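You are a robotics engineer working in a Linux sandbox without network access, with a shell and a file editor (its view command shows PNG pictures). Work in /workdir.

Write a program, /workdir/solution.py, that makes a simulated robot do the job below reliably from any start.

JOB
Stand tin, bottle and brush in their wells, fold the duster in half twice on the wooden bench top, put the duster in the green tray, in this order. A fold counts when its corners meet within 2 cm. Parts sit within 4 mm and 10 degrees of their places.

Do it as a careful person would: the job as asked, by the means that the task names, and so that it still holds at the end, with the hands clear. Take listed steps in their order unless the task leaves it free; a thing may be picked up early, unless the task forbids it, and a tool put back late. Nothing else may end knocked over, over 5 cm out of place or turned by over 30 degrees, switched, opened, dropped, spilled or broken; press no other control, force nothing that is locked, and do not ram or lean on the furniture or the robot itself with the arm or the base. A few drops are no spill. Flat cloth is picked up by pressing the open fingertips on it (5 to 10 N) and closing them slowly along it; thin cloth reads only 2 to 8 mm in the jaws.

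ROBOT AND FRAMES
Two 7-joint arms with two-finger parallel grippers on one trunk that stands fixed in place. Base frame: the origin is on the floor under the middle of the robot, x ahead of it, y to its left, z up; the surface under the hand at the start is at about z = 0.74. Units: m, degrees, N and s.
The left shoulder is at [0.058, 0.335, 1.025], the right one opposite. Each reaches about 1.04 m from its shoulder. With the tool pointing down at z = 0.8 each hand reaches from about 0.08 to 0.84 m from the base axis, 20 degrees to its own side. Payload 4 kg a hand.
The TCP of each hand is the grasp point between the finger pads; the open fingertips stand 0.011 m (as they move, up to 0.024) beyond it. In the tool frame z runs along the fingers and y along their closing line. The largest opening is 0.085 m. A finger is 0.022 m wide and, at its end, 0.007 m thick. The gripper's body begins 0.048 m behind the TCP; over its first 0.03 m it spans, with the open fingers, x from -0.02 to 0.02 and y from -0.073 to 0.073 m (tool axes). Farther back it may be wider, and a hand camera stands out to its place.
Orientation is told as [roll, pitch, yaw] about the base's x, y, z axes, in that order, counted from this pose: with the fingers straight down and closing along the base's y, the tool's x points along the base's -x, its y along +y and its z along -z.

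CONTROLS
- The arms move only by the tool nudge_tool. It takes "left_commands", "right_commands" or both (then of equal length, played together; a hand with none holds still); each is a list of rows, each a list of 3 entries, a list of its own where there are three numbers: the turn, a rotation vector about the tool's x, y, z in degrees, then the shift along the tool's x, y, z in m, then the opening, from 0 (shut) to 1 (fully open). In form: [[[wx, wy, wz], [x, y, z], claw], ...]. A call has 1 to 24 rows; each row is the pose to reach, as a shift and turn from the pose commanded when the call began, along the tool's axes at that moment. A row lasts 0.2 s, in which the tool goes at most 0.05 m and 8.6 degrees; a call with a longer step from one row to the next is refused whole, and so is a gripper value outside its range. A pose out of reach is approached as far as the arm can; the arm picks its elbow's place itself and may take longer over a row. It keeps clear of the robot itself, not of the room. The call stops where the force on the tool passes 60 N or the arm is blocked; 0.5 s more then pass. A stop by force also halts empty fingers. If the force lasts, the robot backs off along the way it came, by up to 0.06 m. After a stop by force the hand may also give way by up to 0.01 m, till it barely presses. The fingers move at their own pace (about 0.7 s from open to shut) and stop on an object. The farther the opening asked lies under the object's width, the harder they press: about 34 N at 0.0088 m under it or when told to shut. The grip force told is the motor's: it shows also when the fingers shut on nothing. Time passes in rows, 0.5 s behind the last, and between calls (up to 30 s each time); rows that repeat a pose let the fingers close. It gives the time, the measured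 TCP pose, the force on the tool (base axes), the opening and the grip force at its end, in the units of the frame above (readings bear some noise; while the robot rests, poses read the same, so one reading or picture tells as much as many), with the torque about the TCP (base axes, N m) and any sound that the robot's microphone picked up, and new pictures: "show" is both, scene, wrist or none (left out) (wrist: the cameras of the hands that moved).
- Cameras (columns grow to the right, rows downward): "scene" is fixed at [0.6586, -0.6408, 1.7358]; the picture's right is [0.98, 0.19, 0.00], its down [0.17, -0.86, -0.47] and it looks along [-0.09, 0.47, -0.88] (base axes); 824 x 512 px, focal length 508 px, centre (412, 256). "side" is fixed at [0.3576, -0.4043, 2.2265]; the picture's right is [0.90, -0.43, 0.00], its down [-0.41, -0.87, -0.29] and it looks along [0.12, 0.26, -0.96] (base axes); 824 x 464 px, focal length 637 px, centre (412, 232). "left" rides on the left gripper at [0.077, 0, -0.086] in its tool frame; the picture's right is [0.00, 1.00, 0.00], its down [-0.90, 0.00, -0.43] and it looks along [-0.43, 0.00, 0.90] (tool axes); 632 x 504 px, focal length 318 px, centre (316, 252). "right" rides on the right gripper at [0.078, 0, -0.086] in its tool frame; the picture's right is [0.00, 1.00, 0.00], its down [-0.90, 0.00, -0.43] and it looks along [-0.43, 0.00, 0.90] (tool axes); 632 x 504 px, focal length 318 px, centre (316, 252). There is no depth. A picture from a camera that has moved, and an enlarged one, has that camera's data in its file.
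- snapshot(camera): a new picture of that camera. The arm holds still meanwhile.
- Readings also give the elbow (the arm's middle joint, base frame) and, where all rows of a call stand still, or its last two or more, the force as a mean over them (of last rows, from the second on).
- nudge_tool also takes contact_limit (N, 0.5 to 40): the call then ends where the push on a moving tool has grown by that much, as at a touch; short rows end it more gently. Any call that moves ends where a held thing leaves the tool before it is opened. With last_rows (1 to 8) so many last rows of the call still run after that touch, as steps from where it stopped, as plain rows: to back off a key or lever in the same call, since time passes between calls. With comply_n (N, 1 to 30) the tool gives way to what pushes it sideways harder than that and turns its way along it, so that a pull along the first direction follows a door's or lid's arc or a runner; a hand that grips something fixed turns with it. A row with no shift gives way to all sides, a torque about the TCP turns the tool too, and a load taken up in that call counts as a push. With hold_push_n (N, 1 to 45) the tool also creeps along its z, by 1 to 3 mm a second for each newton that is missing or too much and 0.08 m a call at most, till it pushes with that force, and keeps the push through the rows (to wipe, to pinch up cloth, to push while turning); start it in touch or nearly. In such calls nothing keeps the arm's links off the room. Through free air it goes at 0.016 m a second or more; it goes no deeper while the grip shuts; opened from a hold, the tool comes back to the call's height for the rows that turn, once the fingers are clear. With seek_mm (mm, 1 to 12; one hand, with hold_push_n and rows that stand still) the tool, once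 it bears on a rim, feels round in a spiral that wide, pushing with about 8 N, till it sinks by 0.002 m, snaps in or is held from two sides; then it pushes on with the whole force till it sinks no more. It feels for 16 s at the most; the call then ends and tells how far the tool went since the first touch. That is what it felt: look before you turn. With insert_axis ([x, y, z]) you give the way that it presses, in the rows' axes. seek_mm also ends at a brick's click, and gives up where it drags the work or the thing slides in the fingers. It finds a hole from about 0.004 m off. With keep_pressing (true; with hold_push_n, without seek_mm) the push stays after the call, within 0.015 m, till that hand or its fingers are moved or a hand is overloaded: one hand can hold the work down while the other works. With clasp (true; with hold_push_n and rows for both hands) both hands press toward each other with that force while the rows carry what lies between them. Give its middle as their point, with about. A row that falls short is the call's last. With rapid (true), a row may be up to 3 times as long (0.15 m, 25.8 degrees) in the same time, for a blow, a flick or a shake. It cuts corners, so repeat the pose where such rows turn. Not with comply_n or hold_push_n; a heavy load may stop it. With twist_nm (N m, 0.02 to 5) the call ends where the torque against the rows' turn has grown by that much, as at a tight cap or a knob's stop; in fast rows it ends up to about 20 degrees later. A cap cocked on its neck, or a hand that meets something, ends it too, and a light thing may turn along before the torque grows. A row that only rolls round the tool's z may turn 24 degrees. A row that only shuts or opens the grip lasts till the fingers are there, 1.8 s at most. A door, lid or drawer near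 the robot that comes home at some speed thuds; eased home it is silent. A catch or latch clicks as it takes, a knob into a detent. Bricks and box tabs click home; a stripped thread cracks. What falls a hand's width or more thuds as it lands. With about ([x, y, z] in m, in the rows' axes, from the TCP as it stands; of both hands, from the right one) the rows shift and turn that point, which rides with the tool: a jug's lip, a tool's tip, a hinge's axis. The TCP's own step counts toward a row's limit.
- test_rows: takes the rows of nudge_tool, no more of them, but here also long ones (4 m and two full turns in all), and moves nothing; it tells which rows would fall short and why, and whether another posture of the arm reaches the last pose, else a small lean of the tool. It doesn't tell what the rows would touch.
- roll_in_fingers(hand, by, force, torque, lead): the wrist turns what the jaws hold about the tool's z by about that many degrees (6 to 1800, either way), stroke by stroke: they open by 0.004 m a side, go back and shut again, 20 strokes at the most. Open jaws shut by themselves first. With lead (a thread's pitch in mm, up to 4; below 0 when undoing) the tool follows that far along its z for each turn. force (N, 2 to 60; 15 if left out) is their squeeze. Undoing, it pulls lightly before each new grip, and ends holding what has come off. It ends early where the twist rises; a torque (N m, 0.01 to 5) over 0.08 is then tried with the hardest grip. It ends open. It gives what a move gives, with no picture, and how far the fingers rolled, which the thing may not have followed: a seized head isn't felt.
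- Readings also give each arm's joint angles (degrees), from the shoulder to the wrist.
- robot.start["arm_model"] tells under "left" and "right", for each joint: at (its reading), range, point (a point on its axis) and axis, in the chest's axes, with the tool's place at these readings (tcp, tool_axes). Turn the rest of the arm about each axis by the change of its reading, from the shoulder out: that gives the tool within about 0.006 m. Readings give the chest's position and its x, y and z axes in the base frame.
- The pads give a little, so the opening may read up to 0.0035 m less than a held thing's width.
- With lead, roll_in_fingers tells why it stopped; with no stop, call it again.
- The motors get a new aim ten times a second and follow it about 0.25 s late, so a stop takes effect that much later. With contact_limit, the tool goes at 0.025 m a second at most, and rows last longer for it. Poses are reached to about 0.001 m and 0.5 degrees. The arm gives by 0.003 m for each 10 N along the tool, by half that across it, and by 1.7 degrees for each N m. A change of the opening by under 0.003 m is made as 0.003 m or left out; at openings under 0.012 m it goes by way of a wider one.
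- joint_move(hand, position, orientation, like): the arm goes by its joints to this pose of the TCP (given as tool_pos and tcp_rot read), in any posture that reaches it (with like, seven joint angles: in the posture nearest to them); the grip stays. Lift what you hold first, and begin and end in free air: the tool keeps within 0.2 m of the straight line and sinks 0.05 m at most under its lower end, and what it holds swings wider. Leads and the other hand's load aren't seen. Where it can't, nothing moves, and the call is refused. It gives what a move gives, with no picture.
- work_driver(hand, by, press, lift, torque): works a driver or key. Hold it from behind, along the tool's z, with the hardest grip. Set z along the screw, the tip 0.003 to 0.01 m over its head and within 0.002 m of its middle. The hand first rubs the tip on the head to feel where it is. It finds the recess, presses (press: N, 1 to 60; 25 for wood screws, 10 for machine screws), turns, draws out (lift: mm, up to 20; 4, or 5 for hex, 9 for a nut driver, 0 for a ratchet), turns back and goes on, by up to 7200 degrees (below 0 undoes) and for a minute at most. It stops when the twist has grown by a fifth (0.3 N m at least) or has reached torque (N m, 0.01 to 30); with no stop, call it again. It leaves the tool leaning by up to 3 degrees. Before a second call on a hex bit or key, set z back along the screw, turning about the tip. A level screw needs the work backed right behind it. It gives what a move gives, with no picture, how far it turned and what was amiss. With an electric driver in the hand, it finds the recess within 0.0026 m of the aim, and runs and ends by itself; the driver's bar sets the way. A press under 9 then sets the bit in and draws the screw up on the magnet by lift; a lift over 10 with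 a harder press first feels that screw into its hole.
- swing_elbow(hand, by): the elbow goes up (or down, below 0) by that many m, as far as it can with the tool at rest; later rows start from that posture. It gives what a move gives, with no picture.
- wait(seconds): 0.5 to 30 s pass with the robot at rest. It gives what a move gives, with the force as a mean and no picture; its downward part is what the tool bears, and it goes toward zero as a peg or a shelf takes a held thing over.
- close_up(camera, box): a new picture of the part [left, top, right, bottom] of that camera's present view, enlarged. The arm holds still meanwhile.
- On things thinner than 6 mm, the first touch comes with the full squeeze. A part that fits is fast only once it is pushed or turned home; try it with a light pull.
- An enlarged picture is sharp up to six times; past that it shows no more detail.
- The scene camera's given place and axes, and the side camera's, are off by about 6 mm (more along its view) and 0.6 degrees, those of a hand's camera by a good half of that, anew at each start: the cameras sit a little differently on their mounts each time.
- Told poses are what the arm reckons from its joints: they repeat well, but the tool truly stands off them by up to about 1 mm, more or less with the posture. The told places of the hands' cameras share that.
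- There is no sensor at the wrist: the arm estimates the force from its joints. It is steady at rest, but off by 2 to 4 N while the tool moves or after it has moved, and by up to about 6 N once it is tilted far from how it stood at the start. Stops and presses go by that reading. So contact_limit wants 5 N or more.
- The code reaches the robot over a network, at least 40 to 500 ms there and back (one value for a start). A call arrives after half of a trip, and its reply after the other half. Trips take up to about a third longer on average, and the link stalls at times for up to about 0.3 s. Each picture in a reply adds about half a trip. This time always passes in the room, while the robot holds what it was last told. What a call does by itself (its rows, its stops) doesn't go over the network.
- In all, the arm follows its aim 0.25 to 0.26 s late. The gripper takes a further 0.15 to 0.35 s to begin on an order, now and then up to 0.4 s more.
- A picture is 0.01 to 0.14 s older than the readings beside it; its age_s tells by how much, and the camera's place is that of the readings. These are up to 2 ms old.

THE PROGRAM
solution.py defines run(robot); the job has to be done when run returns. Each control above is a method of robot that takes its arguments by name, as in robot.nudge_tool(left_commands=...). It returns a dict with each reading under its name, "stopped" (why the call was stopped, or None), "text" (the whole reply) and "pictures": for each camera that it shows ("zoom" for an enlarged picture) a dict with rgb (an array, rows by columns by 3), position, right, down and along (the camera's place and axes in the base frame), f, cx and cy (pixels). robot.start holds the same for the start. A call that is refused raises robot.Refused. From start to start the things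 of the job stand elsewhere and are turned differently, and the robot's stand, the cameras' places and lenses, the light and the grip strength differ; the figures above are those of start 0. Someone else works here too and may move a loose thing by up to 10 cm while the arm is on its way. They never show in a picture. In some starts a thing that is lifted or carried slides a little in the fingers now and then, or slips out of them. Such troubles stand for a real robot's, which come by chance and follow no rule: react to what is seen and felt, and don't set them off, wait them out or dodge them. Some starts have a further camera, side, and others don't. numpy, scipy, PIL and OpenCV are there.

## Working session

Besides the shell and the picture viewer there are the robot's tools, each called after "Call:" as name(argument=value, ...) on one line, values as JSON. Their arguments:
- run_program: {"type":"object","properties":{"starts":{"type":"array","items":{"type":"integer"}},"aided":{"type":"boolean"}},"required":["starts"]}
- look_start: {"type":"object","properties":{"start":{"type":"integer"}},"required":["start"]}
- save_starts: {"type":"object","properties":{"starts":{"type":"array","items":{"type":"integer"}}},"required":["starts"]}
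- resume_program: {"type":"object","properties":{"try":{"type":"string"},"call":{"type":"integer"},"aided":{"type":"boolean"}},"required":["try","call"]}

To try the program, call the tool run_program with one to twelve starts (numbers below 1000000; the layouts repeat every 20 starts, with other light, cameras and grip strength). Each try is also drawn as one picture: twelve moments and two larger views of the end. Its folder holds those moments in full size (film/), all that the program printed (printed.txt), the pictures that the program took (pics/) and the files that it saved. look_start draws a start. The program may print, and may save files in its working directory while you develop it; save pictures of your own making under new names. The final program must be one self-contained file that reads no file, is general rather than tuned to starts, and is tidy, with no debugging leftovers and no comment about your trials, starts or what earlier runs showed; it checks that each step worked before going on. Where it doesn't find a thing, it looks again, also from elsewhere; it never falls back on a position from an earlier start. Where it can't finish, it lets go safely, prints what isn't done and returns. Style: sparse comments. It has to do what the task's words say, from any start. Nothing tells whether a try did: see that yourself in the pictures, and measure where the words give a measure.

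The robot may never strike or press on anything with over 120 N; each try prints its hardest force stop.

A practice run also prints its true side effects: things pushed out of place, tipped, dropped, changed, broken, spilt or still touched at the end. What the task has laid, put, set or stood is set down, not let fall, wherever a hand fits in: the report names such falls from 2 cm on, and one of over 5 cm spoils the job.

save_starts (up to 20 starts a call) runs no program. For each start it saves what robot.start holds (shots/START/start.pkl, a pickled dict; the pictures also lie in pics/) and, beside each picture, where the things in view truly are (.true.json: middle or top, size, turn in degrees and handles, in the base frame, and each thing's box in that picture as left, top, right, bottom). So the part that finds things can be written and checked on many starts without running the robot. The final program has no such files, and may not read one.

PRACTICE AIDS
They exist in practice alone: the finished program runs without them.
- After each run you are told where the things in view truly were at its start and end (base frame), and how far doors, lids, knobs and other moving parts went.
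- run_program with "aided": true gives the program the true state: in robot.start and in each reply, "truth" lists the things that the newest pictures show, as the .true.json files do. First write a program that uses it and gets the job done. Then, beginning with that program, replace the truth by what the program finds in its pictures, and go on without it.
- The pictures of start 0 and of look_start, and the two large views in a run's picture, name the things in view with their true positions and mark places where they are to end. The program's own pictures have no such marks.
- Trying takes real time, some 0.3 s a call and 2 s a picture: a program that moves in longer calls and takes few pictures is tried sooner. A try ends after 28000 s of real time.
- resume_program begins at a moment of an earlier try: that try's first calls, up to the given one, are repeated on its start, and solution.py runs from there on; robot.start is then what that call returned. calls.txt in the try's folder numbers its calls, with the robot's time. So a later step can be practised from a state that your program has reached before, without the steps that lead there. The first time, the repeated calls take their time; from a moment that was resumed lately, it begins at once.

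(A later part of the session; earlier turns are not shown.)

```bash
cd /workdir && cat dev/m.py dev/z.py dev/d.py
```

```text
from functools import cached_property
from itertools import product

import cv2
import numpy as np
from scipy.ndimage import binary_fill_holes, binary_opening, label
from scipy.optimize import least_squares, minimize
from scipy.spatial.transform import Rotation

X, Y, Z = np.eye(3)
DOWN = np.diag([-1.0, 1.0, -1.0])
HANDS = ('left', 'right')
SIGN = {'left': 1, 'right': -1}
JAWS = 0.085
BENCH = 0.74
SIDE = 0.315
ONE_RIDGE, TWO_RIDGES = 0.0012, 0.0034
SAFE = 0.89
HOVER = 0.1
TOP_SIZE = np.array([0.472, 0.848])


def unit(v):
    v = np.asarray(v, float)
    return v / np.linalg.norm(v)


def heading(degrees):
    return np.array([np.cos(np.radians(degrees)), np.sin(np.radians(degrees)), 0.0])


def bearing(v):
    return float(np.degrees(np.arctan2(v[1], v[0])))


def wrap(degrees, period=360):
    return (degrees + period / 2) % period - period / 2


def at(p, z):
    return np.array([p[0], p[1], z], float)


def spin(rotvec):
    return Rotation.from_rotvec(rotvec, degrees=True).as_matrix()


def azimuth(hand, p):
    return bearing(np.asarray(p) - [0.06, 0.33 * SIGN[hand], 0])


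class Pose:
    """A hand's place, its yaw, the lean of its fingers (degrees, toward a level direction) and its opening."""
    FIELDS = ('p', 'yaw', 'lean', 'gap')

    def __init__(self, p, yaw, lean=(0, 0, 0), gap=JAWS):
        self.p, self.yaw, self.lean, self.gap = np.array(p, float), yaw, np.array(lean, float), gap

    def but(self, **changes):
        return Pose(**{**{k: getattr(self, k) for k in self.FIELDS}, **changes})

    def moved(self, shift):
        return self.but(p=self.p + shift)

    def backed(self, distance):
        return self.moved(-distance * self.axes[:, 2])

    def toward(self, other, t):
        return Pose(*(getattr(self, k) * (1 - t) + getattr(other, k) * t for k in self.FIELDS))

    @cached_property
    def axes(self):
        return spin(np.cross(self.lean, Z)) @ spin(Z * self.yaw) @ DOWN


class Arms:
    def __init__(self, robot):
        self.robot = robot
        self.state = dict(robot.start)
        self.gap = {h: JAWS if self.state[h + '_gripper_force'] < 5 else 0.0 for h in HANDS}

    def call(self, name, **arguments):
        reply = getattr(self.robot, name)(**arguments)
        self.state.update(reply)
        return reply

    def width(self, hand):
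        return self.state[hand + '_width']

    def pose(self, hand):
        p = np.array(self.state[hand + '_tool_pos'])
        axes = Rotation.from_euler('xyz', self.state[hand + '_tcp_rot'], degrees=True).as_matrix() @ DOWN
        level = at(axes[:, 2], 0)
        size = np.linalg.norm(level)
        lean = level / max(size, 1e-9) * np.degrees(np.arctan2(size, -axes[2, 2]))
        yaw = bearing(-(spin(np.cross(lean, Z)).T @ axes)[:, 0])
        rough = azimuth(hand, p) + SIGN[hand] * (180 - self.state[hand + '_joint angles'][6])
        return Pose(p, rough + wrap(yaw - rough), lean, self.gap[hand])

    def is_at(self, hand, pose):
        now = self.pose(hand)
        return np.linalg.norm(now.p - pose.p) < 0.01 and np.linalg.norm(now.axes - pose.axes) < 0.1

    def trace(self, start, poses, step=0.045, turn=8.0):
        rows = []
        for end in poses:
            angle = abs(end.yaw - start.yaw) + np.linalg.norm(end.lean - start.lean)
            count = max(1, int(np.ceil(max(np.linalg.norm(end.p - start.p) / step, angle / turn))))
            rows += [start.toward(end, (i + 1) / count) for i in range(count)]
            start = end
        return rows

    def commands(self, hand, rows):
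        now = self.pose(hand)
        back = now.axes.T
        return [[Rotation.from_matrix(back @ row.axes).as_rotvec(degrees=True).tolist(),
                 (back @ (row.p - now.p)).tolist(), float(np.clip(row.gap / JAWS, 0, 1))] for row in rows]

    def play(self, tracks, **options):
        """Run rows for one hand or both, in as many calls as it takes; gives why they were stopped, if they were."""
        count = max(map(len, tracks.values()))
        tracks = {h: rows + rows[-1:] * (count - len(rows)) for h, rows in tracks.items()}
        for first in range(0, count, 22):
            lead = max(len(self.trace(self.pose(h), [rows[first]], 0.048, 8.3)) for h, rows in tracks.items())
            if lead > 3:
                return 'the arm fell short'
            part = {h: [self.pose(h).toward(rows[first], i / lead) for i in range(1, lead)] + rows[first:first + 22]
                    for h, rows in tracks.items()}
            commands = {h + '_commands': self.commands(h, rows) for h, rows in part.items()}
            self.gap.update({h: rows[-1].gap for h, rows in part.items()})
            stopped = self.call('nudge_tool', **commands, **options)['stopped']
            if stopped:
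                return stopped
        return None

    def move(self, hand, *poses, step=0.045, turn=8.0, **options):
        return self.play({hand: self.trace(self.pose(hand), poses, step, turn)}, **options)

    def move_both(self, *pairs, step=0.045):
        tracks = {h: [] for h in HANDS}
        last = {h: self.pose(h) for h in HANDS}
        for pair in pairs:
            count = max(len(self.trace(last[h], [pair[h]], step)) for h in HANDS)
            for h in HANDS:
                tracks[h] += [last[h].toward(pair[h], (i + 1) / count) for i in range(count)]
            last = pair
        return self.play(tracks)

    def snap(self, camera):
        return self.call('snapshot', camera=camera)['pictures'][camera]


class Job(Folding):
    def __init__(self, robot):
        super().__init__(robot)
        self.left_to_do = [f'stand the {item.name} in its well' for item in self.items]
        self.left_to_do += ['fold the duster twice', 'put the duster in the tray']

    def work(self):
        self.begin()
        for item in self.items:
            self.stand(item)
            self.left_to_do.pop(0)
        self.duster()
        self.left_to_do.clear()

    def put_down(self):
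        """Lower whatever the hands still hold till it rests, let go and rise."""
        holding = [h for h in HANDS if self.state[h + '_gripper_force'] > 5 and self.width(h) > ONE_RIDGE]
        if holding:
            down = {h: self.pose(h).but(p=at(self.pose(h).p, BENCH + 0.03)) for h in holding}
            self.play({h: self.trace(self.pose(h), [down[h]], 0.01) for h in holding}, contact_limit=6)
            self.play({h: [self.pose(h).but(gap=self.width(h) + 0.02)] for h in holding})
        low = [h for h in HANDS if self.pose(h).p[2] < SAFE]
        if low:
            self.play({h: self.trace(self.pose(h), [self.pose(h).backed(0.12)], 0.02) for h in low})


def run(robot):
    job = Job(robot)
    try:
        job.work()
    except (Trouble, robot.Refused) as trouble:
        print(f'Stopped: {trouble}. Not done:', ', '.join(job.left_to_do))
        job.put_down()

import traceback,time,os,re,pickle
_log=open('log.txt','w')
np.set_printoptions(precision=1,suppress=True,linewidth=200)
def print(*a):
    _log.write(' '.join(str(x) for x in a)+'\n'); _log.flush()
NAME={'tin':'polish tin','bottle':'oil bottle','brush':'track brush'}
def startno(): return int(re.search(r'start(\d+)', os.getcwd()).group(1))
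def thing(a,name): return next((t for t in a.state.get('truth',[]) if t['name']==name),None)
def T(a): return f"{a.state['time']:.0f}s"
def after(cls,name,fn):
    old=getattr(cls,name)
    def new(a,*p,**k):
        r=old(a,*p,**k)
        try: fn(a,r,*p)
        except Exception: print('hook',name,traceback.format_exc()[-200:])
        return r
    setattr(cls,name,new)
def note(a,tag,item,hand):
    t=thing(a,NAME[item.name]); p=a.pose(hand); g=thing(a,'green tray')
    s=f"{T(a)} {item.name} {tag} w{a.width(hand)*1000:.1f}"
    if t:
        c=np.array(t['centre']); s+=f" inhand{(c-p.p)@p.axes*1000} tilt{t['tilt']} z{(t['foot_top_z'][0]-BENCH)*1000:.0f}"
        if g: s+=f" well{(c-Tray(*g['centre'][:2],g['yaw']).well(item))[:2]*1000}"
    print(s)
after(Stowing,'take',lambda a,r,g,yaw: print(T(a),g.item.name,'take',r,g.hand,g.lean[:2],round(yaw),'' if g.item.upright else 'LYING'))
after(Stowing,'lower',lambda a,r,g,*p: r>0.003 and note(a,'touch %.0f'%(r*1000),g.item,g.hand))
after(Stowing,'finish_move',lambda a,r,g: note(a,'let go '+('seated' if g.item in a.seated else 'NOT SEATED'),g.item,g.hand))
after(Workplace,'unwind',lambda a,r,h: print(T(a),'unwind',h))
def dus(a,tag=''):
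    t=thing(a,'duster') or (tag=='seen' and getattr(a,'ld',None)); s=f"{T(a)} {tag} w{a.width('left')*1000:.1f}/{a.width('right')*1000:.1f}"
    if tag=='seen': s=f"{T(a)} seen {a.cloth.size*1000} {a.cloth.fill:.2f} yaw{a.cloth.yaw:.0f} folds {a.cloth.folds}"+(f" intray {a.tray.local(a.cloth.centre)[:2]*1000+[40,0]} {abs((a.tray.local(a.cloth.outline)+[.04,0,0])[:,:2]).max()*1000:.0f}" if a.on_tray(a.cloth.centre) else '')
    if t:
        C=np.array(t['own_corners']); D=lambda i,j: round(1000*np.linalg.norm(C[i]-C[j])); V=lambda i,j:'(%d %d %d)'%tuple(np.round((C[i]-C[j])*1000))
        s+=f" top{(t['top_z']-.74)*1000:.0f}"
        if D(0,1)<100: s+=f" MAX {max(D(i,j) for i in range(4) for j in range(4))} 0-3{V(0,3)} 1-2{V(1,2)} 3-2{V(3,2)}"
        elif D(0,3)<100: s+=f" 0-3{V(0,3)} 1-2{V(1,2)} len {D(0,1)} {D(3,2)}"
    print(s)
after(Folding,'survey_cloth',lambda a,r,*p: dus(a,'seen'))
after(Folding,'pinch',lambda a,r,*p: dus(a,'pinch'))
after(Folding,'unpinch',lambda a,r,*p: dus(a,'UNPINCH'))
after(Folding,'shut',lambda a,r,*p: dus(a,'shut'))
after(Folding,'come_down',lambda a,r,*p: r or print(T(a),'MOVED'))
_release=Folding.release
def release(a,hands,span):
    dus(a,'laid tilt%s turn%.0f'%(span.tilt,span.turn)); _release(a,hands,span)
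Folding.release=release
def look(a,hand):
    pic=a.snap(hand); a.ld=thing(a,'duster'); return View(pic,a.mount[hand],a.gains[hand])
Workplace.look=look
_play=Arms.play
def play(a,tracks,**o):
    if a.state['time']>480: raise SystemError('too long')
    r=_play(a,tracks,**o)
    for h,rows in tracks.items():
        e=np.linalg.norm(a.pose(h).p-rows[-1].p); ang=np.degrees(Rotation.from_matrix(a.pose(h).axes.T@rows[-1].axes).magnitude())
        txt=' '.join(l for l in a.state['text'].split('\n') if not l.startswith(('left_','right_','time','chest')) and 'allow a turn' not in l)
        if not o and (r or e>0.012 or ang>2.5 or 'out of reach' in txt):
            print('OFF',T(a),h,round(e*1000),round(ang),np.round(rows[-1].p*1000),round(rows[-1].yaw),np.round(rows[-1].lean[:2]),np.round(a.state[h+'_joint angles']).astype(int),str(r)[:60],txt[:130])
    return r
Arms.play=play
_run=run
def run(robot):
    try: _run(robot); print('end')
    except Exception: print(traceback.format_exc())
```

```bash
cd /workdir && cat dev/j.py
```

```text
class Trouble(Exception):
    pass


def reach(gap):
    """How far the fingertips stand beyond the TCP at this opening."""
    return np.sqrt(0.0573 ** 2 - (gap / 2 - 0.005) ** 2) - 0.0328


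def hand_spheres(pose):
    half, tip = pose.gap / 2, reach(pose.gap)
    side = [[x, half + 0.004, tip - z, 0.005] for x in (-0.007, 0.007) for z in (0.004, 0.016, 0.028)]
    side += [[0, half + 0.014, tip - 0.042, 0.016], [0, 0.044 + half / 4, -0.06, 0.02], [0.085, 0.018, -0.105, 0.028]]
    body = [[0, 0, -0.074, 0.026], [0.05, 0, -0.14, 0.035], [-0.055, 0, -0.115, 0.026]]
    body += [[0, 0, -z, 0.048] for z in (0.12, 0.17, 0.23, 0.3)]
    spheres = np.r_[side, np.array(side) * [1, -1, 1, 1], body]
    return pose.p + spheres[:, :3] @ pose.axes.T, spheres[:, 3]


def reach_left(hand, pose):
    """How far, about, a pose lies inside what the arm can take."""
    wrist = pose.p - 0.309 * pose.axes[:, 2]
    arm = wrist - [0.058, 0.335 * SIGN[hand], 1.025]
    length, twist = np.linalg.norm(arm), abs(pose.yaw - bearing(arm) - 180 * SIGN[hand])
    return min(length - 0.28, 0.718 - length, np.hypot(*wrist[:2]) - 0.165,
               (pose.lean @ arm / length + 16) * 0.002, (135 - twist) * 0.002)


def within_reach(hand, pose):
    return reach_left(hand, pose) > 0


def easy_yaw(hand, p, yaw, period=360):
    """The turn, equal to yaw but for whole periods, that lies nearest the middle of the wrist's range."""
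    middle = azimuth(hand, p) + 180 * SIGN[hand]
    return middle + wrap(yaw - middle, period)


class Workplace(Arms):
    """The arms with their cameras and what these have seen."""

    def __init__(self, robot):
        super().__init__(robot)
        self.items, self.seated, self.tray, self.cloth = job_items(), [], None, None
        self.mount, self.gains = {}, {}

    def begin(self):
        views = []
        for hand in HANDS:
            picture = self.state['pictures'][hand]
            self.mount[hand] = camera_mount(picture, self.pose(hand), self.width(hand))
            self.gains[hand] = white_balance(View(picture, self.mount[hand]))
            views.append(View(picture, self.mount[hand], self.gains[hand]))
        self.low, self.high = find_bench(views)
        for hand in HANDS:
            if self.state[hand + '_joint angles'][1] < 0:
                self.unwind(hand)
        self.move_both({h: self.lookout(h, self.station(0.24 * SIGN[h])) for h in HANDS})
        views += [self.look(hand) for hand in HANDS]
        self.low, self.high = find_bench(views)
        for view in views:
            self.spot_tray(view)
            self.spot_items(view)
        cloths = [find_cloth(view, self.on_top, BENCH) for view in views]
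        self.cloth = max(filter(None, cloths), key=lambda cloth: cloth.size.prod() * cloth.fill, default=None)

    def unwind(self, hand):
        """Bring an arm into its usual posture, high over the top."""
        now = self.pose(hand)
        if now.p[2] < 0.98:
            self.move(hand, now.but(p=at(now.p, 1.0)))
        self.call('joint_move', hand=hand, position=[0.36, 0.3 * SIGN[hand], 1.1], orientation=[0, 0, 180],
                  like=[0, 5, 0, 100, 0, 75, 0])

    def station(self, y):
        return np.array([self.high[0] - 0.21, (self.low[1] + self.high[1]) / 2 + y, BENCH])

    def lookout(self, hand, spot, height=0.35):
        return Pose(at(spot - X * 0.055, BENCH + height), 180 * SIGN[hand], X * 10)

    def look(self, hand):
        return View(self.snap(hand), self.mount[hand], self.gains[hand])

    def search(self, near, found):
        """Look from over a spot, then from other places, till found accepts a picture."""
        spots = [] if near is None else [near, near + [-0.06, 0.06, 0], near - [0.03, 0.08, 0]]
        spots += [self.station(y) - X * back for back in (0, 0.12) for y in (0.26, 0, -0.26)]
        views = (self.overlook(spot, 0.4 if index else 0.35) for index, spot in enumerate(spots))
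        return any(view and found(view) for view in views)

    def overlook(self, spot, height):
        spot = at([min(spot[0], self.high[0] - 0.15), spot[1]], BENCH)
        for hand in sorted(HANDS, key=lambda h: np.linalg.norm(self.pose(h).p - spot) + 0.2 * self.is_parked(h)):
            pose = self.lookout(hand, spot, height)
            if within_reach(hand, pose):
                self.go(hand, pose)
                return self.look(hand)
        return None

    def on_top(self, points, margin=0.0):
        return ((points[..., :2] > self.low + margin) & (points[..., :2] < self.high - margin)).all(-1)

    def on_tray(self, points, margin=0.0):
        return (abs(self.tray.local(points)[..., :2]) < Tray.HALF + margin).all(-1)

    def ground(self, p):
        """The height of what a thing would stand on there; None off the wooden top."""
        if self.tray and self.on_tray(p):
            return BENCH + (Tray.DECK if self.tray.local(p)[0] > 0.062 else Tray.FLOOR)
        return BENCH if self.on_top(p, -0.01) else None

    def spot_tray(self, view):
        tray = find_tray(view, [item for item in self.items if item not in self.seated], self.tray)
        self.tray = tray or self.tray
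        for item in self.seated:
            item.foot = self.tray.well(item)
        return tray is not None

    def spot_items(self, view, sought=None):
        """Note where the loose items are; tells whether the sought one is among them."""
        seen = []
        for item in self.items:
            if item not in self.seated:
                score, foot, axis = item.find(view, self.ground, item is sought)
                if score > (0.62 if item is sought else 0.68):
                    item.foot, item.axis = foot, axis
                    seen.append(item)
        return sought in seen

    def clearance(self, centres, radii, skip=None):
        """The least distance of these spheres from the wall, the things on the top and those beside it."""
        beside = np.maximum(centres[:, 1] - self.high[1], self.low[1] - centres[:, 1])
        gaps = [self.high[0] - centres[:, 0]]
        for start, height in ((0.03, 0.03), (0.1, 0.125)):
            gaps.append(np.hypot(np.maximum(start - beside, 0), np.maximum(centres[:, 2] - BENCH - height, 0)))
        gaps += [item.distance(centres) for item in self.items if item is not skip and item.foot is not None]
        return (np.min(gaps, 0) - radii).min()

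    def room(self, hand, poses, skip=None):
        """The hand's least clearance in these poses; below zero also where the arm can't take them."""
        room = 0.006 + 2 * min(reach_left(hand, pose) for pose in poses)
        if room < -0.03:
            return room
        return min(room, self.clearance(*map(np.concatenate, zip(*map(hand_spheres, poses))), skip))

    def parked(self, hand):
        return Pose([0.33, 0.55 * SIGN[hand], 1.0], 200 * SIGN[hand])

    def is_parked(self, hand):
        return np.linalg.norm(self.pose(hand).p - self.parked(hand).p) < 0.05

    def way(self, hand, pose):
        """Rows that take the empty hand to a pose over the things on the top."""
        now = self.pose(hand)
        if np.linalg.norm(now.p - pose.p) < 0.03 and abs(now.yaw - pose.yaw) < 10:
            return self.trace(now, [pose])
        return self.trace(now, [p.but(p=at(p.p, max(p.p[2], SAFE))) for p in (now, pose)] + [pose])

    def go(self, hand, pose):
        """Move one empty hand, with the other one out of its way."""
        other = HANDS[hand == 'left']
        for again in (False, True):
            for h in (other, hand):
                twisted = self.state[h + '_joint angles'][5] < 0 and np.linalg.norm(self.pose(h).lean) < 20
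                if twisted or again and h == hand:
                    self.unwind(h)
            tracks = {hand: self.way(hand, pose)}
            if not self.is_parked(other):
                tracks[other] = self.way(other, self.parked(other))
                wait = max(len(tracks[other]) - len(tracks[hand]) + 3, 3)
                tracks[hand] = [self.pose(hand)] * wait + tracks[hand]
            self.play(tracks)
            if self.is_at(hand, pose):
                return True
        return False


class Grip:
    """How a hand holds an item. The hand's lean and the item's axis are told for a yaw of zero.

    The fingertips reach by bite beyond the point that lies so far along that axis from the item's foot.
    """

    def __init__(self, hand, item, lean, axis, along, bite):
        self.hand, self.item, self.lean, self.axis, self.along, self.bite = hand, item, lean, axis, along, bite
        self.offset = Z * (reach(2 * item.radius) - bite) - along * axis @ Pose(X, 0, lean).axes

    @classmethod
    def standing(cls, hand, item, tilt):
        sin, cos = np.sin(np.radians(tilt)), np.cos(np.radians(tilt))
        bite = min(item.height / 6, 0.012)
        return cls(hand, item, -X * tilt, Z, item.tip + 0.011 * sin + bite * cos, bite)

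    @classmethod
    def lying(cls, hand, item, lean, axis):
        dip = abs(np.sin(np.radians(lean))) @ [0.011, item.radius + 0.01, 0]
        bite = min(item.radius - 0.003 - dip, 0.008) / np.cos(np.radians(np.linalg.norm(lean)))
        return cls(hand, item, lean, axis, max(item.height * 0.44, 0.024), bite)

    def pose(self, foot, yaw, spare=-0.005):
        pose = Pose(foot, yaw, spin(Z * yaw) @ self.lean, 2 * (self.item.radius + spare))
        return pose.moved(-pose.axes @ self.offset)

    def way_in(self, foot, yaw, spare):
        return [self.pose(foot, yaw, spare).backed(back) for back in (0, 0.035, 0.07, HOVER)]


FROM_TOP = [(-X * 50, X)]
FROM_ABOVE = list(product((0 * X, -X * 20, -X * 35, X * 20, Y * 12, -Y * 12, Y * 22, -Y * 22), (X, -X)))


class Stowing(Workplace):
    """Standing the tin, the bottle and the brush in their wells."""

    def best_yaw(self, grip, foot, spare, wanted=None):
        yaws = azimuth(grip.hand, foot) + SIGN[grip.hand] * np.arange(50, 311, 10)
        wanted = yaws.mean() if wanted is None else wanted
        return max((min(self.room(grip.hand, grip.way_in(foot, yaw, spare), grip.item), 0.018)
                    - 2e-5 * abs(yaw - wanted), yaw) for yaw in yaws)

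    def free_spots(self, item, near):
        """Level places, nearest first, where an item can be set down."""
        grid = np.stack(np.meshgrid(np.arange(0.3, 0.8, 0.04), np.arange(-0.5, 0.5, 0.04), BENCH), -1).reshape(-1, 3)
        spots = [p for p in grid[self.on_top(grid, 0.06) & ~self.on_tray(grid, 0.06)] if not self.cloth
                 or (abs((p - self.cloth.centre) @ self.cloth.axes)[:2] > self.cloth.size / 2 + 0.03).any()]
        spots += [self.tray.point([x, y, Tray.FLOOR]) for x in (-0.08, -0.02) for y in (-0.04, 0.04)]
        spots = [p for p in spots if self.clearance(p[None] + Z * 0.02, 0.06, item) > 0]
        return sorted(spots, key=lambda p: np.linalg.norm(p - near))

    def take(self, grip, yaw):
        """Come up to an item by stages, checking that it is still where it was seen, and grip it."""
        hand, item = grip.hand, grip.item

        def pose():
            turn = yaw if item.upright else yaw + wrap(bearing(item.axis) - yaw, 180)
            return grip.pose(item.foot, turn, 0.01)

        for move, back in ((self.go, HOVER), (self.move, 0.045)):
            move(hand, pose().backed(back))
            foot, axis = item.foot, item.axis
            if not self.spot_items(self.look(hand), item):
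                item.foot = None
            if item.foot is None or np.linalg.norm(item.foot - foot) > 0.01 or item.axis @ axis < 0.95:
                self.move(hand, self.pose(hand).backed(HOVER - back))
                return False
        self.move(hand, pose().backed(0.03), pose(), step=0.015)
        self.play({hand: [pose().but(gap=2 * item.radius + g / 1000) for g in (12, 6, 1, -4, -10, -10, -10)]})
        if self.holds(grip):
            return True
        self.let_go(grip)
        return False

    def holds(self, grip):
        return abs(self.width(grip.hand) - 2 * grip.item.radius + 0.0005) < 0.004

    def let_go(self, grip):
        pose = self.pose(grip.hand).but(gap=2 * grip.item.radius + 0.01)
        self.play({grip.hand: [pose.but(gap=pose.gap - 0.006), pose, pose]})
        self.move(grip.hand, pose.backed(0.03), step=0.015)
        self.move(grip.hand, pose.backed(HOVER))

    def carry(self, grip, goal, goal_yaw):
        """Take an item to just over goal, no higher than the things in between require."""
        hand, item, now = grip.hand, grip.item, self.pose(grip.hand)
        foot = now.p + now.axes @ grip.offset
        count = int(max(np.linalg.norm(goal - foot) / 0.03, abs(goal_yaw - now.yaw) / 7)) + 2
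        share = np.linspace(0, 1, count)
        base = BENCH + (0 if item.upright else item.radius)

        def route(moved, turned):
            return [(at(foot + (goal - foot) * m, base), now.yaw + (goal_yaw - now.yaw) * t) for m, t in zip(moved, turned)]

        steps = max((route(share, share), route(np.minimum(share * 1.5, 1), np.maximum(share * 1.5 - 0.5, 0))),
                    key=lambda r: sum(within_reach(hand, grip.pose(p + Z * 0.04, yaw)) for p, yaw in r))

        def clear(index, lift):
            p, yaw = steps[index]
            body = p + Z * lift + spin(Z * yaw) @ grip.axis * np.linspace(item.radius * 0.7, item.height, 4)[:, None]
            spheres = hand_spheres(grip.pose(p + Z * lift, yaw, 0))
            room = min(self.clearance(*spheres, item), self.clearance(body, item.radius, item))
            return room > (0.012 if 1 < index < count - 2 else 0.004)

        needed = [next((lift for lift in (0.04, 0.06, 0.08, 0.1) if clear(i, lift)), 0.12) for i in range(count)]
        poses = [grip.pose(p + Z * max(needed[max(i - 1, 0):i + 2]), yaw) for i, (p, yaw) in enumerate(steps)]
        return not self.move(hand, *poses, grip.pose(at(goal, base + 0.04), goal_yaw), step=0.035) and self.holds(grip)

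    def lower(self, grip, goal, yaw):
        """Go down on goal till the item touches; gives how far over goal it then is."""
        self.move(grip.hand, grip.pose(goal + Z * 0.03, yaw), step=0.02)
        self.move(grip.hand, grip.pose(goal - Z * 0.003, yaw), step=0.005, contact_limit=6)
        return self.pose(grip.hand).p[2] - grip.pose(goal, yaw).p[2]

    def set_down(self, grip, spots):
        """Put the held item on the first of these spots that has room for the hand."""
        for spot in spots:
            merit, yaw = self.best_yaw(grip, spot, 0.005, self.pose(grip.hand).yaw)
            if merit > 0.008:
                if self.carry(grip, spot, yaw):
                    self.lower(grip, spot, yaw)
                return
        raise Trouble(f'there is no place to set the {grip.item.name} down')

    def insert(self, grip):
        hand, item = grip.hand, grip.item
        for _ in range(3):
            well = self.tray.well(item)
            merit, yaw = self.best_yaw(grip, well, 0.005, self.pose(hand).yaw)
            if merit < -0.003 or not self.carry(grip, well, yaw):
                return False
            if not self.spot_tray(self.look(hand)):
                self.move(hand, self.pose(hand).moved(Z * 0.1))
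                if not self.spot_tray(self.look(hand)):
                    return False
            elif np.linalg.norm(self.tray.well(item) - well) < 0.008:
                return self.seat(grip, self.tray.well(item), yaw)
        return False

    def seat(self, grip, well, yaw):
        hand, home = grip.hand, grip.pose(well, yaw)
        if self.lower(grip, well, yaw) > 0.003 and self.holds(grip):
            self.move(hand, home.moved(-Z * 0.003), step=0.004, contact_limit=6)
        if self.pose(hand).p[2] > home.p[2] + 0.011 and self.holds(grip):
            self.play({hand: [self.pose(hand)] * 3}, hold_push_n=9, seek_mm=5, insert_axis=(-Z @ home.axes).tolist())
        return self.pose(hand).p[2] < home.p[2] + 0.013

    def sits(self, item, view):
        well = self.tray.well(item)
        score, foot, _ = item.confirm(view, well, Tray.DECK - Tray.FLOOR)
        return score > 0.55 and np.linalg.norm(foot - well) < 0.004

    def locate(self, item, view):
        """Whether a picture shows the item, be it in its well or elsewhere."""
        if self.spot_tray(view) and self.sits(item, view):
            item.foot, item.axis = self.tray.well(item), Z
            self.seated.append(item)
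        return item in self.seated or self.spot_items(view, item)

    def move_standing(self, item):
        """Take a standing item to its well, or into the tray first where no one grip serves both ends."""
        options = []
        for hand, tilt in product(HANDS, (0, 12, 22, 30, 37, 44)):
            grip = Grip.standing(hand, item, tilt)
            take, yaw = self.best_yaw(grip, item.foot, 0.01)
            cost = 1.5e-4 * tilt + 0.003 * (hand == 'left')
            if take > -0.005:
                put, _ = self.best_yaw(grip, self.tray.well(item), 0.005, yaw)
                options.append((min(take, put) - cost, True, grip, yaw))
                if not self.on_tray(item.foot):
                    put, _ = self.best_yaw(grip, self.tray.middle, 0.005, yaw)
                    options.append((min(take, put) - cost - 0.011, False, grip, yaw))
        if not options:
            raise Trouble(f'no hand gets at the {item.name}')
        _, direct, grip, yaw = max(options, key=lambda option: option[0])
        if not self.take(grip, yaw):
            return
        if not (direct and self.insert(grip)) and self.holds(grip):
            self.set_down(grip, [self.tray.middle] + self.free_spots(item, self.tray.middle))
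        self.finish_move(grip)

    def finish_move(self, grip):
        item = grip.item
        self.let_go(grip)
        item.foot = None
        self.locate(item, self.look(grip.hand))

    def lying_grip(self, item, foot, turn, ways):
        """The best of these leans and axes for an item that lies at this bearing: its merit, grip and yaw."""
        options = []
        for hand, (lean, axis) in product(HANDS, ways):
            grip, yaw = Grip.lying(hand, item, lean, axis), easy_yaw(hand, foot, turn - bearing(axis))
            poses = grip.way_in(foot, yaw, 0.01)
            centres, radii = hand_spheres(poses[0])
            room = min(self.room(hand, poses, item), (self.tray.distance(centres) - radii).min(), 0.012)
            awkward = abs(yaw - easy_yaw(hand, foot, 0, 1))
            options.append((room - 1e-4 * np.linalg.norm(lean) - 1e-5 * awkward, grip, yaw))
        return max(options, key=lambda option: option[0])

    def stand_up(self, item, grip):
        """Turn an item, gripped from its top end, upright and set it down."""
        hand, high = grip.hand, self.pose(grip.hand).moved(Z * 0.06)
        grip, item.axis = Grip(hand, item, grip.lean + X * 90, Z, grip.along, grip.bite), Z
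        spots = [spot for spot in self.free_spots(item, high.p) if not self.on_tray(spot)]
        _, yaw = self.best_yaw(grip, at(high.p, BENCH), 0.005, high.yaw)
        if not self.move(hand, high, grip.pose(high.p, yaw).but(p=high.p + Z * 0.01), step=0.03) and self.holds(grip):
            self.set_down(grip, spots + self.free_spots(item, high.p))

    def lay_aside(self, item, grip):
        """Move a lying item to where a hand can come from its top end."""
        hand = grip.hand
        for spot, turn in product(self.free_spots(item, item.foot)[:40], (180, 120, -120)):
            turn += azimuth(hand, spot)
            goal = spot + Z * item.radius - heading(turn) * grip.along
            yaw = easy_yaw(hand, goal, turn - bearing(grip.axis))
            if (self.lying_grip(item, goal, turn, FROM_TOP)[0] > 0.004
                    and self.room(hand, grip.way_in(goal, yaw, 0.01), item) > 0.008):
                if self.carry(grip, goal, yaw):
                    self.lower(grip, goal, yaw)
                return

    def move_lying(self, item):
        for ways, deal, least in ((FROM_TOP, self.stand_up, -0.002), (FROM_ABOVE, self.lay_aside, -0.008)):
            merit, grip, yaw = self.lying_grip(item, item.foot, bearing(item.axis), ways)
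            if merit > least:
                if self.take(grip, yaw):
                    deal(item, grip)
                    self.finish_move(grip)
                return
        raise Trouble(f'no hand gets at the fallen {item.name}')

    def stand(self, item):
        near = None
        for _ in range(12):
            if not self.tray and not self.search(self.station(-0.26), self.spot_tray):
                raise Trouble('the tray is nowhere to be seen')
            if item.foot is None and not self.search(near, lambda view: self.locate(item, view)):
                raise Trouble(f'the {item.name} is nowhere to be seen')
            if item in self.seated:
                return
            (self.move_standing if item.upright else self.move_lying)(item)
            near = min((self.pose(hand) for hand in HANDS), key=lambda pose: pose.p[2]).backed(-HOVER).p
        raise Trouble(f'the {item.name} does not stand in its well')
```

```bash
cd /workdir && cat dev/v.py dev/f.py dev/e14.py; cat lg.sh mk.sh
```

```text
class View:
    """A picture with its camera's true place and its pixels sorted by colour."""

    def __init__(self, picture, mount=np.zeros(6), gains=1.0):
        axes = np.array([picture[k] for k in ('right', 'down', 'along')]).T
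        self.place = picture['position'] + axes @ mount[:3]
        self.axes = axes @ spin(mount[3:])
        self.focal = picture['f']
        self.centre = np.array([picture['cx'], picture['cy']]) - 0.5
        self.raw, self.gains, self.numbered = picture['rgb'], gains, {}

    @cached_property
    def rgb(self):
        return cv2.GaussianBlur(self.raw.astype(np.float32), (0, 0), 0.7) * np.float32(self.gains)

    @cached_property
    def colours(self):
        hue, sat, value = cv2.split(cv2.cvtColor(self.rgb, cv2.COLOR_RGB2HSV))
        lit = value > 40
        green = (value > 20) & (hue > 70) & (hue < 170) & (sat > 0.2)
        grey = (sat < 0.38) & ~green
        return {'red': lit & (abs(wrap(hue)) < 15) & (sat > 0.45),
                'orange': lit & (hue > 16) & (hue < np.where(sat > 0.68, 33, 28.5)) & (sat > 0.6),
                'wood': lit & (hue > 27) & (hue < 38) & (sat > 0.39) & (sat < 0.62),
                'yellow': lit & (hue > 37.5) & (hue < 64) & (sat > 0.57),
                'blue': lit & (hue > 185) & (hue < 250) & (sat > 0.15),
                'glare': (value > 150) & (grey | (abs(wrap(hue)) < 24)),
                'dark': grey & (value < 125), 'green': green, 'grey': grey}

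    def patches(self, colour):
        """Numbered patches of a colour, lettering filled in, but for those that the picture's edge cuts."""
        if colour not in self.numbered:
            numbers, _ = label(binary_fill_holes(binary_opening(self.colours[colour], np.ones((2, 2)))))
            cut = np.r_[numbers[0], numbers[-1], numbers[:, 0], numbers[:, -1]]
            self.numbered[colour] = numbers * ~np.isin(numbers, cut)
        return self.numbered[colour]

    def has(self, colour, pixels):
        return sample(np.float32(self.colours[colour]), pixels) > 0.5

    def project(self, points):
        local = (np.asarray(points) - self.place) @ self.axes
        return local[..., :2] / np.maximum(local[..., 2:], 1e-3) * self.focal + self.centre

    def onto(self, pixels, z):
        flat = (np.asarray(pixels) - self.centre) / self.focal
        rays = flat @ self.axes[:, :2].T + self.axes[:, 2]
        return self.place + rays * (z - self.place[2]) / np.minimum(rays[..., 2:], -1e-3)

    def covers(self, pixels):
        return ((pixels > 2) & (pixels < np.array(self.raw.shape[1::-1]) - 3)).all(-1)

    def contrast(self, edges, offsets):
        """Colour change across projected edge pieces, at offsets along their normals."""
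        along = edges[:, 1] - edges[:, 0]
        normals = along[:, ::-1] * [1, -1] / (np.linalg.norm(along, axis=1, keepdims=True) + 1e-9)
        spots = edges.mean(1)[:, None] + normals[:, None] * offsets[:, None]
        step = sample(self.rgb, spots + normals[:, None] * 0.7) - sample(self.rgb, spots - normals[:, None] * 0.7)
        return np.linalg.norm(step, axis=2) * self.covers(spots), normals


def sample(image, pixels):
    pixels = np.float32(pixels)
    return cv2.remap(image, pixels[..., 0], pixels[..., 1], cv2.INTER_LINEAR)


def pieces(start, end, count):
    points = np.linspace(start, end, count + 1)
    return np.stack([points[:-1], points[1:]], 1)


def ring(radius, z, count=24):
    angles = np.linspace(0, 2 * np.pi, count + 1)
    return np.stack([radius * np.cos(angles), radius * np.sin(angles), np.full(count + 1, z)], 1)


def fit_edges(view, edges, guess, spread, spans):
    """Move a model's projected edges onto those of the picture; also gives which pieces found theirs."""
    found = guess
    for span in spans:
        offsets = np.arange(-span, span + 0.1, 0.25)
        now = edges(found)
        strength, normals = view.contrast(now, offsets)
        peak = (strength * np.exp(-(offsets / span) ** 2 / 2)).argmax(1)
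        top = strength[np.arange(len(peak)), peak]
        near = np.maximum(strength - 0.7 * top[:, None], 0) * (abs(offsets - offsets[peak][:, None]) < 1.6)
        target = now.mean(1) + normals * ((near @ offsets) / (near.sum(1) + 1e-9))[:, None]
        weight = np.clip(top / 12 - 0.3, 0, 1)

        def misses(params):
            return np.r_[((edges(params).mean(1) - target) * normals).sum(1) * weight, 0.2 * (params - guess) / spread]

        result = least_squares(misses, found, loss='cauchy', f_scale=span / 5, x_scale=spread)
        found = result.x
    return found, (weight > 0.3) & (abs(result.fun[:len(weight)]) < 0.8 * weight)


def pad_edges(width):
    one = np.concatenate([pieces([9.6, 7.7, 6], [9.7, 7.7, -23], 12), pieces([9.6, 2.5, 6], [9.9, 2.3, -23], 10),
                          pieces([9.6, 7.2, 9.15], [9.6, 3, 9.15], 6), pieces([9.8, 7.2, -25.85], [9.8, 3, -25.85], 6),
                          pieces([-12.5, 0.9, -25], [-12.3, 0.8, 4], 14), pieces([6, 0.8, 12.1], [-6, 0.8, 12.1], 8)])
    one = one / 1000 + [0, width / 2, 0]
    return np.concatenate([one, one * [1, -1, 1]])


def camera_mount(picture, pose, width):
    """How far a hand's camera sits off its told place, from where it sees the open finger pads."""
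    pads = pose.p + pad_edges(width) @ pose.axes.T
    told = View(picture)

    def score(shift):
        strength, _ = told.contrast(told.project(pads - told.axes @ shift), np.array([-1.5, 0, 1.5]))
        return np.sqrt(strength.max(1)).sum()

    steps = np.arange(-6, 7) * 0.0015
    shift = max(product(steps, steps, steps * 2), key=score)
    mount, _ = fit_edges(told, lambda m: View(picture, m).project(pads), np.r_[shift, 0, 0, 0],
                         np.repeat([0.004, 0.15], 3), (4, 3, 2, 2))
    return mount


def white_balance(view):
    """Channel gains that give the wood its standard colour."""
    grid = np.stack(np.meshgrid(np.arange(0.39, 0.68, 0.005), np.arange(-0.33, 0.28, 0.005), BENCH), -1)[:, :, 0]
    colours = sample(view.rgb, view.project(grid)).reshape(-1, 3)
    red, green, blue = colours.T
    wood = (red > 70) & (red > green) & (green > 1.15 * blue) & (blue > 0.3 * red)
    return np.array([200, 155, 100]) / np.median(colours[wood], 0) if wood.sum() > 100 else 1.0


def best_rectangle(votes, size, z, yaws):
    """Centre and yaw of the level rectangle that holds most votes; votes are pairs of a view and an image."""
    cell = 0.004
    span = np.arange(-160, 161) * cell
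    flat = np.stack(np.meshgrid(span, span, 0), -1)[:, :, 0]
    best = (-np.inf,)
    for yaw in yaws:
        grid = flat @ spin(Z * yaw).T + [0.53, -0.03, z]
        plan = sum(sample(np.float32(image), view.project(grid)) for view, image in votes)
        total = cv2.boxFilter(plan, -1, tuple(int(s / cell / 2) * 2 + 1 for s in size), normalize=False,
                              borderType=cv2.BORDER_CONSTANT)
        if total.max() > best[0]:
            best = total.max(), grid.reshape(-1, 3)[total.argmax()], yaw
    return best[1:]


def find_bench(views):
    votes = [(v, v.colours['wood'] - 0.5 * (v.colours['grey'] & (v.rgb[..., 1] > 110))) for v in views]
    centre, _ = best_rectangle(votes, TOP_SIZE, BENCH, [0])
    return centre[:2] - TOP_SIZE / 2, centre[:2] + TOP_SIZE / 2


class Tray:
    HALF = np.array([0.1425, 0.1005])
    FLOOR, DECK, RIM = 0.004, 0.02, 0.0247

    def __init__(self, x, y, yaw):
        self.origin, self.yaw, self.axes = np.array([x, y, BENCH]), yaw, spin(Z * yaw)

    def point(self, local):
        return self.origin + np.asarray(local) @ self.axes.T

    def local(self, points):
        return (np.asarray(points) - self.origin) @ self.axes

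    def well(self, item):
        return self.point([0.1019, item.well, self.FLOOR])

    @property
    def middle(self):
        return self.point([-0.04, 0, self.FLOOR])

    def distance(self, points):
        """How far points are from the walls and the deck."""
        local = self.local(points)
        outside = (abs(local[:, :2]) - self.HALF).max(1)
        level = np.where(outside > 0, outside, np.minimum(-outside - 0.003, 0.062 - local[:, 0]))
        return np.hypot(np.maximum(level, 0), np.maximum(local[:, 2] - self.RIM, 0))

    def outline(self, eye, margin=0.0):
        """The four sides as seen from eye, in the tray's axes."""
        sides = []
        for axis, side in product((0, 1), (1, -1)):
            ends = np.zeros((2, 3))
            ends[:, axis] = side * (self.HALF[axis] + margin)
            ends[:, 1 - axis] = np.array([1, -1]) * (self.HALF[1 - axis] - 0.008)
            ends[:, 2] = 0 if side * self.local(eye)[axis] > self.HALF[axis] else self.RIM
            sides.append(pieces(*ends, 28))
        return np.array(sides)

    def deck_edges(self, empty):
        rims = [ring(item.radius + 0.001, self.DECK) + [0.1019, item.well, 0] for item in empty]
        parts = [np.stack([rim[:-1], rim[1:]], 1) for rim in rims]
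        return np.concatenate(parts + [pieces([0.0621, -0.09, self.DECK], [0.0621, 0.09, self.DECK], 16)])

    def shows_in(self, view):
        """Whether the green in a picture ends at this outline, on two sides that meet at least."""
        inside, outside = (view.project(self.point(self.outline(view.place, d).mean(2))) for d in (-0.005, 0.005))
        right = (view.has('green', inside) & ~view.has('green', outside) & ~view.has('dark', outside)).sum(1)
        wrong = (view.has('wood', inside) | view.has('green', outside)).sum(1)
        return min(right[:2].max(), right[2:].max()) > 2 and (wrong < 2.5 + 0.2 * right).all()


def fit_tray(view, guess, empty, spans):
    """The tray moved onto the picture's edges, and the share of the deck's edges that were found."""
    deck = guess.deck_edges(empty)
    model = np.concatenate([deck, *guess.outline(view.place)])
    found, hits = fit_edges(view, lambda p: view.project(Tray(*p).point(model)), np.r_[guess.origin[:2], guess.yaw],
                            np.array([0.01, 0.01, 3]), spans)
    tray = Tray(*found)
    seen = view.has('green', view.project(tray.point(deck.mean(1)))[None])[0]
    return tray, (hits[:len(deck)] & seen).sum() / max(seen.sum(), 12)


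def find_tray(view, empty, guess=None):
    if guess is not None:
        tray, _ = fit_tray(view, guess, empty, (7, 4, 2, 2))
        if tray.shows_in(view):
            return tray
    votes = [(view, 1.0 * view.colours['green'] - view.colours['wood'])]
    centre, yaw = best_rectangle(votes, Tray.HALF * 2 + 0.004, BENCH + 0.018, range(0, 180, 3))
    fits = [fit_tray(view, Tray(*centre[:2], yaw + turn), empty, (9, 6, 4, 2, 2)) for turn in (0, 180)]
    tray, quality = max(fits, key=lambda fit: fit[1])
    return tray if quality > 0.6 and tray.shows_in(view) else None


class Shape:
    """A round body known by one colour; its slices are radius and height in mm, twice, and a colour."""

    def __init__(self, colour, slices):
        self.colour = colour
        self.rings = np.array([np.r_[ring(r0, z0), ring(r1, z1)] for r0, z0, r1, z1, _ in slices]) / 1000
        self.marks = [{colour: 1, 'grey': 2, None: 3}[s[4]] for s in slices]
        self.radius, self.height = self.rings[..., 0].max(), self.rings[..., 2].max()
        self.mark_height = np.mean([r[:, 2] for r, mark in zip(self.rings, self.marks) if mark == 1][-1])

    def outline(self, view, foot, axis, sunk):
        side = unit(np.cross(axis, X if axis[2] > 0.5 else Z))
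        return view.project(np.maximum(self.rings, [-1, -1, sunk]) @ [side, np.cross(axis, side), axis] + foot)

    def fit(self, view, placing, guess, steps, sunk=0.0):
        """Move the drawn body onto its colours in the picture; placing turns parameters into foot and axis."""
        pixels = self.outline(view, *placing(guess), sunk).reshape(-1, 2)
        if not view.covers(pixels.mean(0)):
            return (0, *placing(guess))
        margin = 0.02 * view.focal / np.linalg.norm(placing(guess)[0] - view.place)
        corner = pixels.min(0) - margin
        size = np.minimum(np.ptp(pixels, axis=0) + 2 * margin, 600)
        zoom = 220 / size.max()
        grid = np.stack(np.meshgrid(*(np.arange(int(s * zoom) + 1) / zoom for s in size)), -1) + corner
        own = sample(np.float32(view.patches(self.colour) > 0), grid)
        grey = sample(np.float32(view.colours['grey']), grid)
        lit = np.maximum(own, 0.8 * sample(np.float32(view.colours['glare']), grid)) if self.colour == 'red' else own
        total = own.sum()

        def mismatch(params):
            foot, axis = placing(guess + params * steps)
            slices = np.int32(((self.outline(view, foot, axis, sunk) - corner) * zoom).clip(-1e4, 1e4) * 16)
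            order = 1 if (view.place - foot) @ axis > self.height / 2 else -1
            image = np.zeros(own.shape, np.uint8)
            for points, mark in zip(slices[::order], self.marks[::order]):
                cv2.fillConvexPoly(image, cv2.convexHull(points), mark, shift=4)
            mine, pale = image == 1, image == 2
            shared = own[mine].sum()
            overlap = min(lit[mine].sum(), 5 * shared) / (mine.sum() + total - shared + 1)
            overlap *= ((slices > 0) & (slices < size * zoom * 16)).all(-1).mean()
            return 1 - overlap * (0.6 + 0.4 * (grey[pale].mean() if pale.any() else 1))

        count = len(guess)
        best = minimize(mismatch, np.zeros(count), method='Nelder-Mead', options={
            'initial_simplex': np.r_[np.zeros((1, count)), np.eye(count)], 'xatol': 0.03, 'fatol': 0.002})
        foot, axis = placing(guess + best.x * steps)
        return (1 - best.fun) * (view.covers(self.outline(view, foot, axis, sunk)).mean() > 0.97), foot, axis

    def fit_standing(self, view, foot, sunk=0.0):
        return self.fit(view, lambda p: (at(p, foot[2]), Z), foot[:2], 0.003, sunk)

    def fit_lying(self, view, spot, turn):
        def placing(p):
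            return at(p, spot[2]) - heading(p[2]) * self.mark_height, heading(p[2])

        return self.fit(view, placing, np.r_[spot[:2], turn], np.array([0.003, 0.003, 20]))


class Item(Shape):
    """A thing for a well. tip is how high the fingertips grip it, crown what it looks like from right above."""

    def __init__(self, name, colour, slices, well, tip, crown=None):
        super().__init__(colour, slices)
        self.name, self.well, self.tip, self.crown = name, well, tip, crown
        self.foot, self.axis = None, Z

    def distance(self, points):
        along = (points - self.foot) @ self.axis
        across = np.linalg.norm(points - self.foot - along[:, None] * self.axis, axis=1)
        beside = across[:, None] - self.rings[..., 0].max(1)
        beyond = np.maximum(along[:, None] - self.rings[..., 2].max(1), -along[:, None])
        return np.hypot(np.maximum(beside, 0), np.maximum(beyond, 0)).min(1)

    @property
    def upright(self):
        return self.axis[2] > 0.9

    def confirm(self, view, foot, sunk=0.0):
        return max((shape.fit_standing(view, foot, sunk) for shape in (self, self.crown) if shape), key=lambda f: f[0])

    def find(self, view, ground, may_lie):
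        """The best match in a picture, standing or lying: its score, foot and axis. ground gives heights."""
        numbers = view.patches(self.colour)
        areas = np.bincount(numbers.ravel())
        fits = [self.confirm(view, self.foot) if self.foot is not None and self.upright else (0, None, Z)]
        for number in 1 + np.argsort(-areas[1:])[:4]:
            if areas[number] < 15 or max(fit[0] for fit in fits) > 0.72:
                break
            pixel = np.argwhere(numbers == number).mean(0)[::-1]
            spot = view.onto(pixel, BENCH + self.mark_height)
            z = ground(spot) or ground(view.onto(pixel, BENCH + self.radius))
            if z is None:
                continue
            fits.append(self.fit_standing(view, at(view.onto(pixel, z + self.mark_height), z)))
            if may_lie and fits[-1][0] < 0.72:
                fits += [self.fit_lying(view, view.onto(pixel, z + self.radius), turn) for turn in range(0, 360, 45)]
        fits = [fit for fit in fits if not fit[0] or ground(fit[1] + fit[2] * self.height / 2)]
        return max(fits, key=lambda fit: fit[0] + 0.08 * fit[2][2], default=(0, None, Z))


def job_items():
    tin = [(24.5, 0, 24.5, 28, 'red'), (25, 28, 25, 36, None), (25, 36, 24.5, 36.7, 'grey'), (22.8, 37, 22.8, 37, 'red')]
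    bottle = [(17, 0, 17, 58, 'grey'), (17, 58, 8, 69, 'grey'), (3, 83, 1.5, 98, 'yellow'), (9, 72, 9, 82, 'yellow')]
    brush = [(11, 0, 11, 30, 'orange'), (11, 30, 8.7, 51, 'orange'), (10, 51, 10, 65, None), (10, 65, 10.2, 86, 'grey')]
    return [Item('tin', 'red', tin, -0.0618, 0.020), Item('bottle', 'yellow', bottle, 0.0102, 0.033),
            Item('brush', 'orange', brush, 0.0702, 0.023, Shape('dark', [(10, 65, 10.2, 86, 'dark')]))]


class Cloth:
    """The duster's outline on a level surface: its four corners, anticlockwise from the near left one."""

    def __init__(self, outline, z, whole):
        (x, y), size, turn = cv2.minAreaRect(np.float32(outline[:, :2]))
        self.yaw = wrap(turn, 90)
        self.size = np.array(size if abs(wrap(turn - self.yaw, 180)) < 45 else size[::-1])
        self.centre, self.axes = np.array([x, y, z]), spin(Z * self.yaw)
        local = (outline - self.centre) @ self.axes
        self.corners = outline[[(local[:, :2] @ way).argmax() for way in ((-1, 1), (-1, -1), (1, -1), (1, 1))]]
        self.fill = cv2.contourArea(np.float32(outline[:, :2])) / self.size.prod()
        self.outline, self.whole = outline, whole

    def side(self, index):
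        return self.corners[index % 4], self.corners[(index + 1) % 4]

    def edge(self, start, way):
        """Where a line from start meets the outline."""
        offsets = self.outline - start
        close = (abs(offsets @ np.cross(way, Z)) < 0.025) & (offsets @ way > 0)
        return start + way * np.median(offsets[close] @ way)

    @property
    def folds(self):
        """How often it is folded in half, or None where its outline isn't neat."""
        for folds, shares, fill in ((0, (1, 1), 0.86), (1, (0.5, 1), 0.92), (2, (0.5, 0.5), 0.85)):
            if self.fill > fill and abs(self.size - SIDE * np.array(shares) - 0.006).max() < 0.028:
                return folds
        return None

    def still_lies(self, view, ground):
        """Whether a picture shows, on each side, blue just inside this outline and none just outside it."""
        shares = ((self.outline - self.centre) @ self.axes)[:, :2] / self.size
        sides = np.c_[shares, -shares].argmax(1)
        outward = np.array([X, Y, -X, -Y])[sides] @ self.axes.T
        inside, outside = (view.project(self.outline + outward * d)[None] for d in (-0.01, 0.01))
        wrong = view.has('wood', inside) | view.has('blue', outside) & ground(self.outline + outward * 0.01)
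        right = view.has('blue', inside) & view.has('wood', outside)
        wrong, right = (np.bincount(sides, found[0], 4) for found in (wrong, right))
        return right.sum() > 40 and (wrong < 15 + 0.3 * right).all()


def find_cloth(view, ground, z):
    """The duster; it is whole where neither the picture's edge nor the fingers cut it."""
    rows, columns = np.indices(view.raw.shape[:2])
    blue = view.colours['blue'] & ground(view.onto(np.stack([columns, rows], -1), z))
    contours, _ = cv2.findContours(np.uint8(binary_opening(blue, np.ones((3, 3)))), cv2.RETR_EXTERNAL,
                                   cv2.CHAIN_APPROX_NONE)
    pixels = max(contours, key=cv2.contourArea)[:, 0] if contours else []
    if len(pixels) < 100 or cv2.contourArea(pixels) < 1000:
        return None
    return Cloth(view.onto(pixels, z), z, view.covers(pixels).all() and pixels[:, 1].max() < view.centre[1] + 0.11 * view.focal)

def smooth(a,span,push=6):
    a.move_both(span.but(gap=0).raised(0.014),step=0.012)
    g0=span.gap-0.004
    a.move_both(span.but(gap=g0).raised(0.012))
    s=span.but(gap=g0).raised(0.012)
    a.play({h:[s[h].backed(-0.0017*i) for i in (1,2,3)] for h in HANDS},hold_push_n=push)
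    a.play({h:[a.pose(h).but(gap=g) for g in np.linspace(g0+0.01,0.084,4)] for h in HANDS},hold_push_n=push)
    a.move_both(span.but(gap=0.084).raised(0.03))
def run(robot):
  try:
    a=Job(robot); k=startno()//20%6; odd=startno()%2
    gap,push,offs=V=[(40,18,[-2,-4,0,2]),(46,18,[0,4,-4,8]),(52,18,[0,4,-4,8]),(34,18,[0,-3,3,-6]),(40,25,[0,3,-3,6]),(60,18,[0,4,-4,8])][k]
    if odd: offs=[offs[i] for i in (0,2,1,3)]
    print('V',V)
    a.begin()
    spot=a.fold_once(a.survey_cloth(a.cloth.centre),True)
    cloth=a.survey_cloth(spot)
    middle = (np.mean(cloth.side(2), 0) + np.mean(cloth.side(0), 0)) / 2
    across = np.cross(unit(cloth.corners[3] - cloth.corners[2]), Z)
    loose, spine = cloth.edge(middle, -across) + across * 0.021, cloth.edge(middle, across) - across * 0.023
    span0 = Span((loose + spine) / 2, bearing(across), np.linalg.norm(spine - loose) / 2, (180, -180), (10,20), gap=gap/1000).raised(0.014)
    a.come_down(span0,cloth,True); a.snap('scene')
    C=lambda: np.array(thing(a,'duster')['own_corners'])
    cm=lambda: at(np.mean(C()[2:],0),0)
    c0=cm(); d=lambda p: np.round(1000*np.array([(p-loose)@across,(p-loose)@span0.ahead]),1)
    print('AIM mid bottom',d(c0),'top',d(C()[:2].mean(0)),'turn',round(span0.turn,1),round(bearing(C()[3]-C()[2])-90,1),'hand',d(a.pose('right').backed(-reach(span0.gap)).p))
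    for i in range(4):
        u=unit(at(C()[3]-C()[2],0)); acr=np.cross(u,Z)
        span=span0.but(turn=bearing(acr),p=cm()+acr*(0.016+span0.half)+u*offs[i]/1000).raised(0.014)
        a.move_both(span.raised(0.03),span)
        print('off',offs[i])
        a.pinch(span,push)
        if i<3: smooth(a,span); dus(a,'smooth')
  except Exception: print(traceback.format_exc())
#!/bin/bash
# logs of the newest run
cd /workdir; date; n=$(ls runs | tail -1 | cut -d_ -f1)
for d in $(ls -d runs/${n}_start* | sort -t t -k3 -n); do echo == $d; grep -v -e '^  ' -e '^$' -e Traceback "${@}" $d/log.txt | cut -c1-420; done
#!/bin/bash
cd /workdir; cat "$@" > solution.py; python3 -m py_compile solution.py
```

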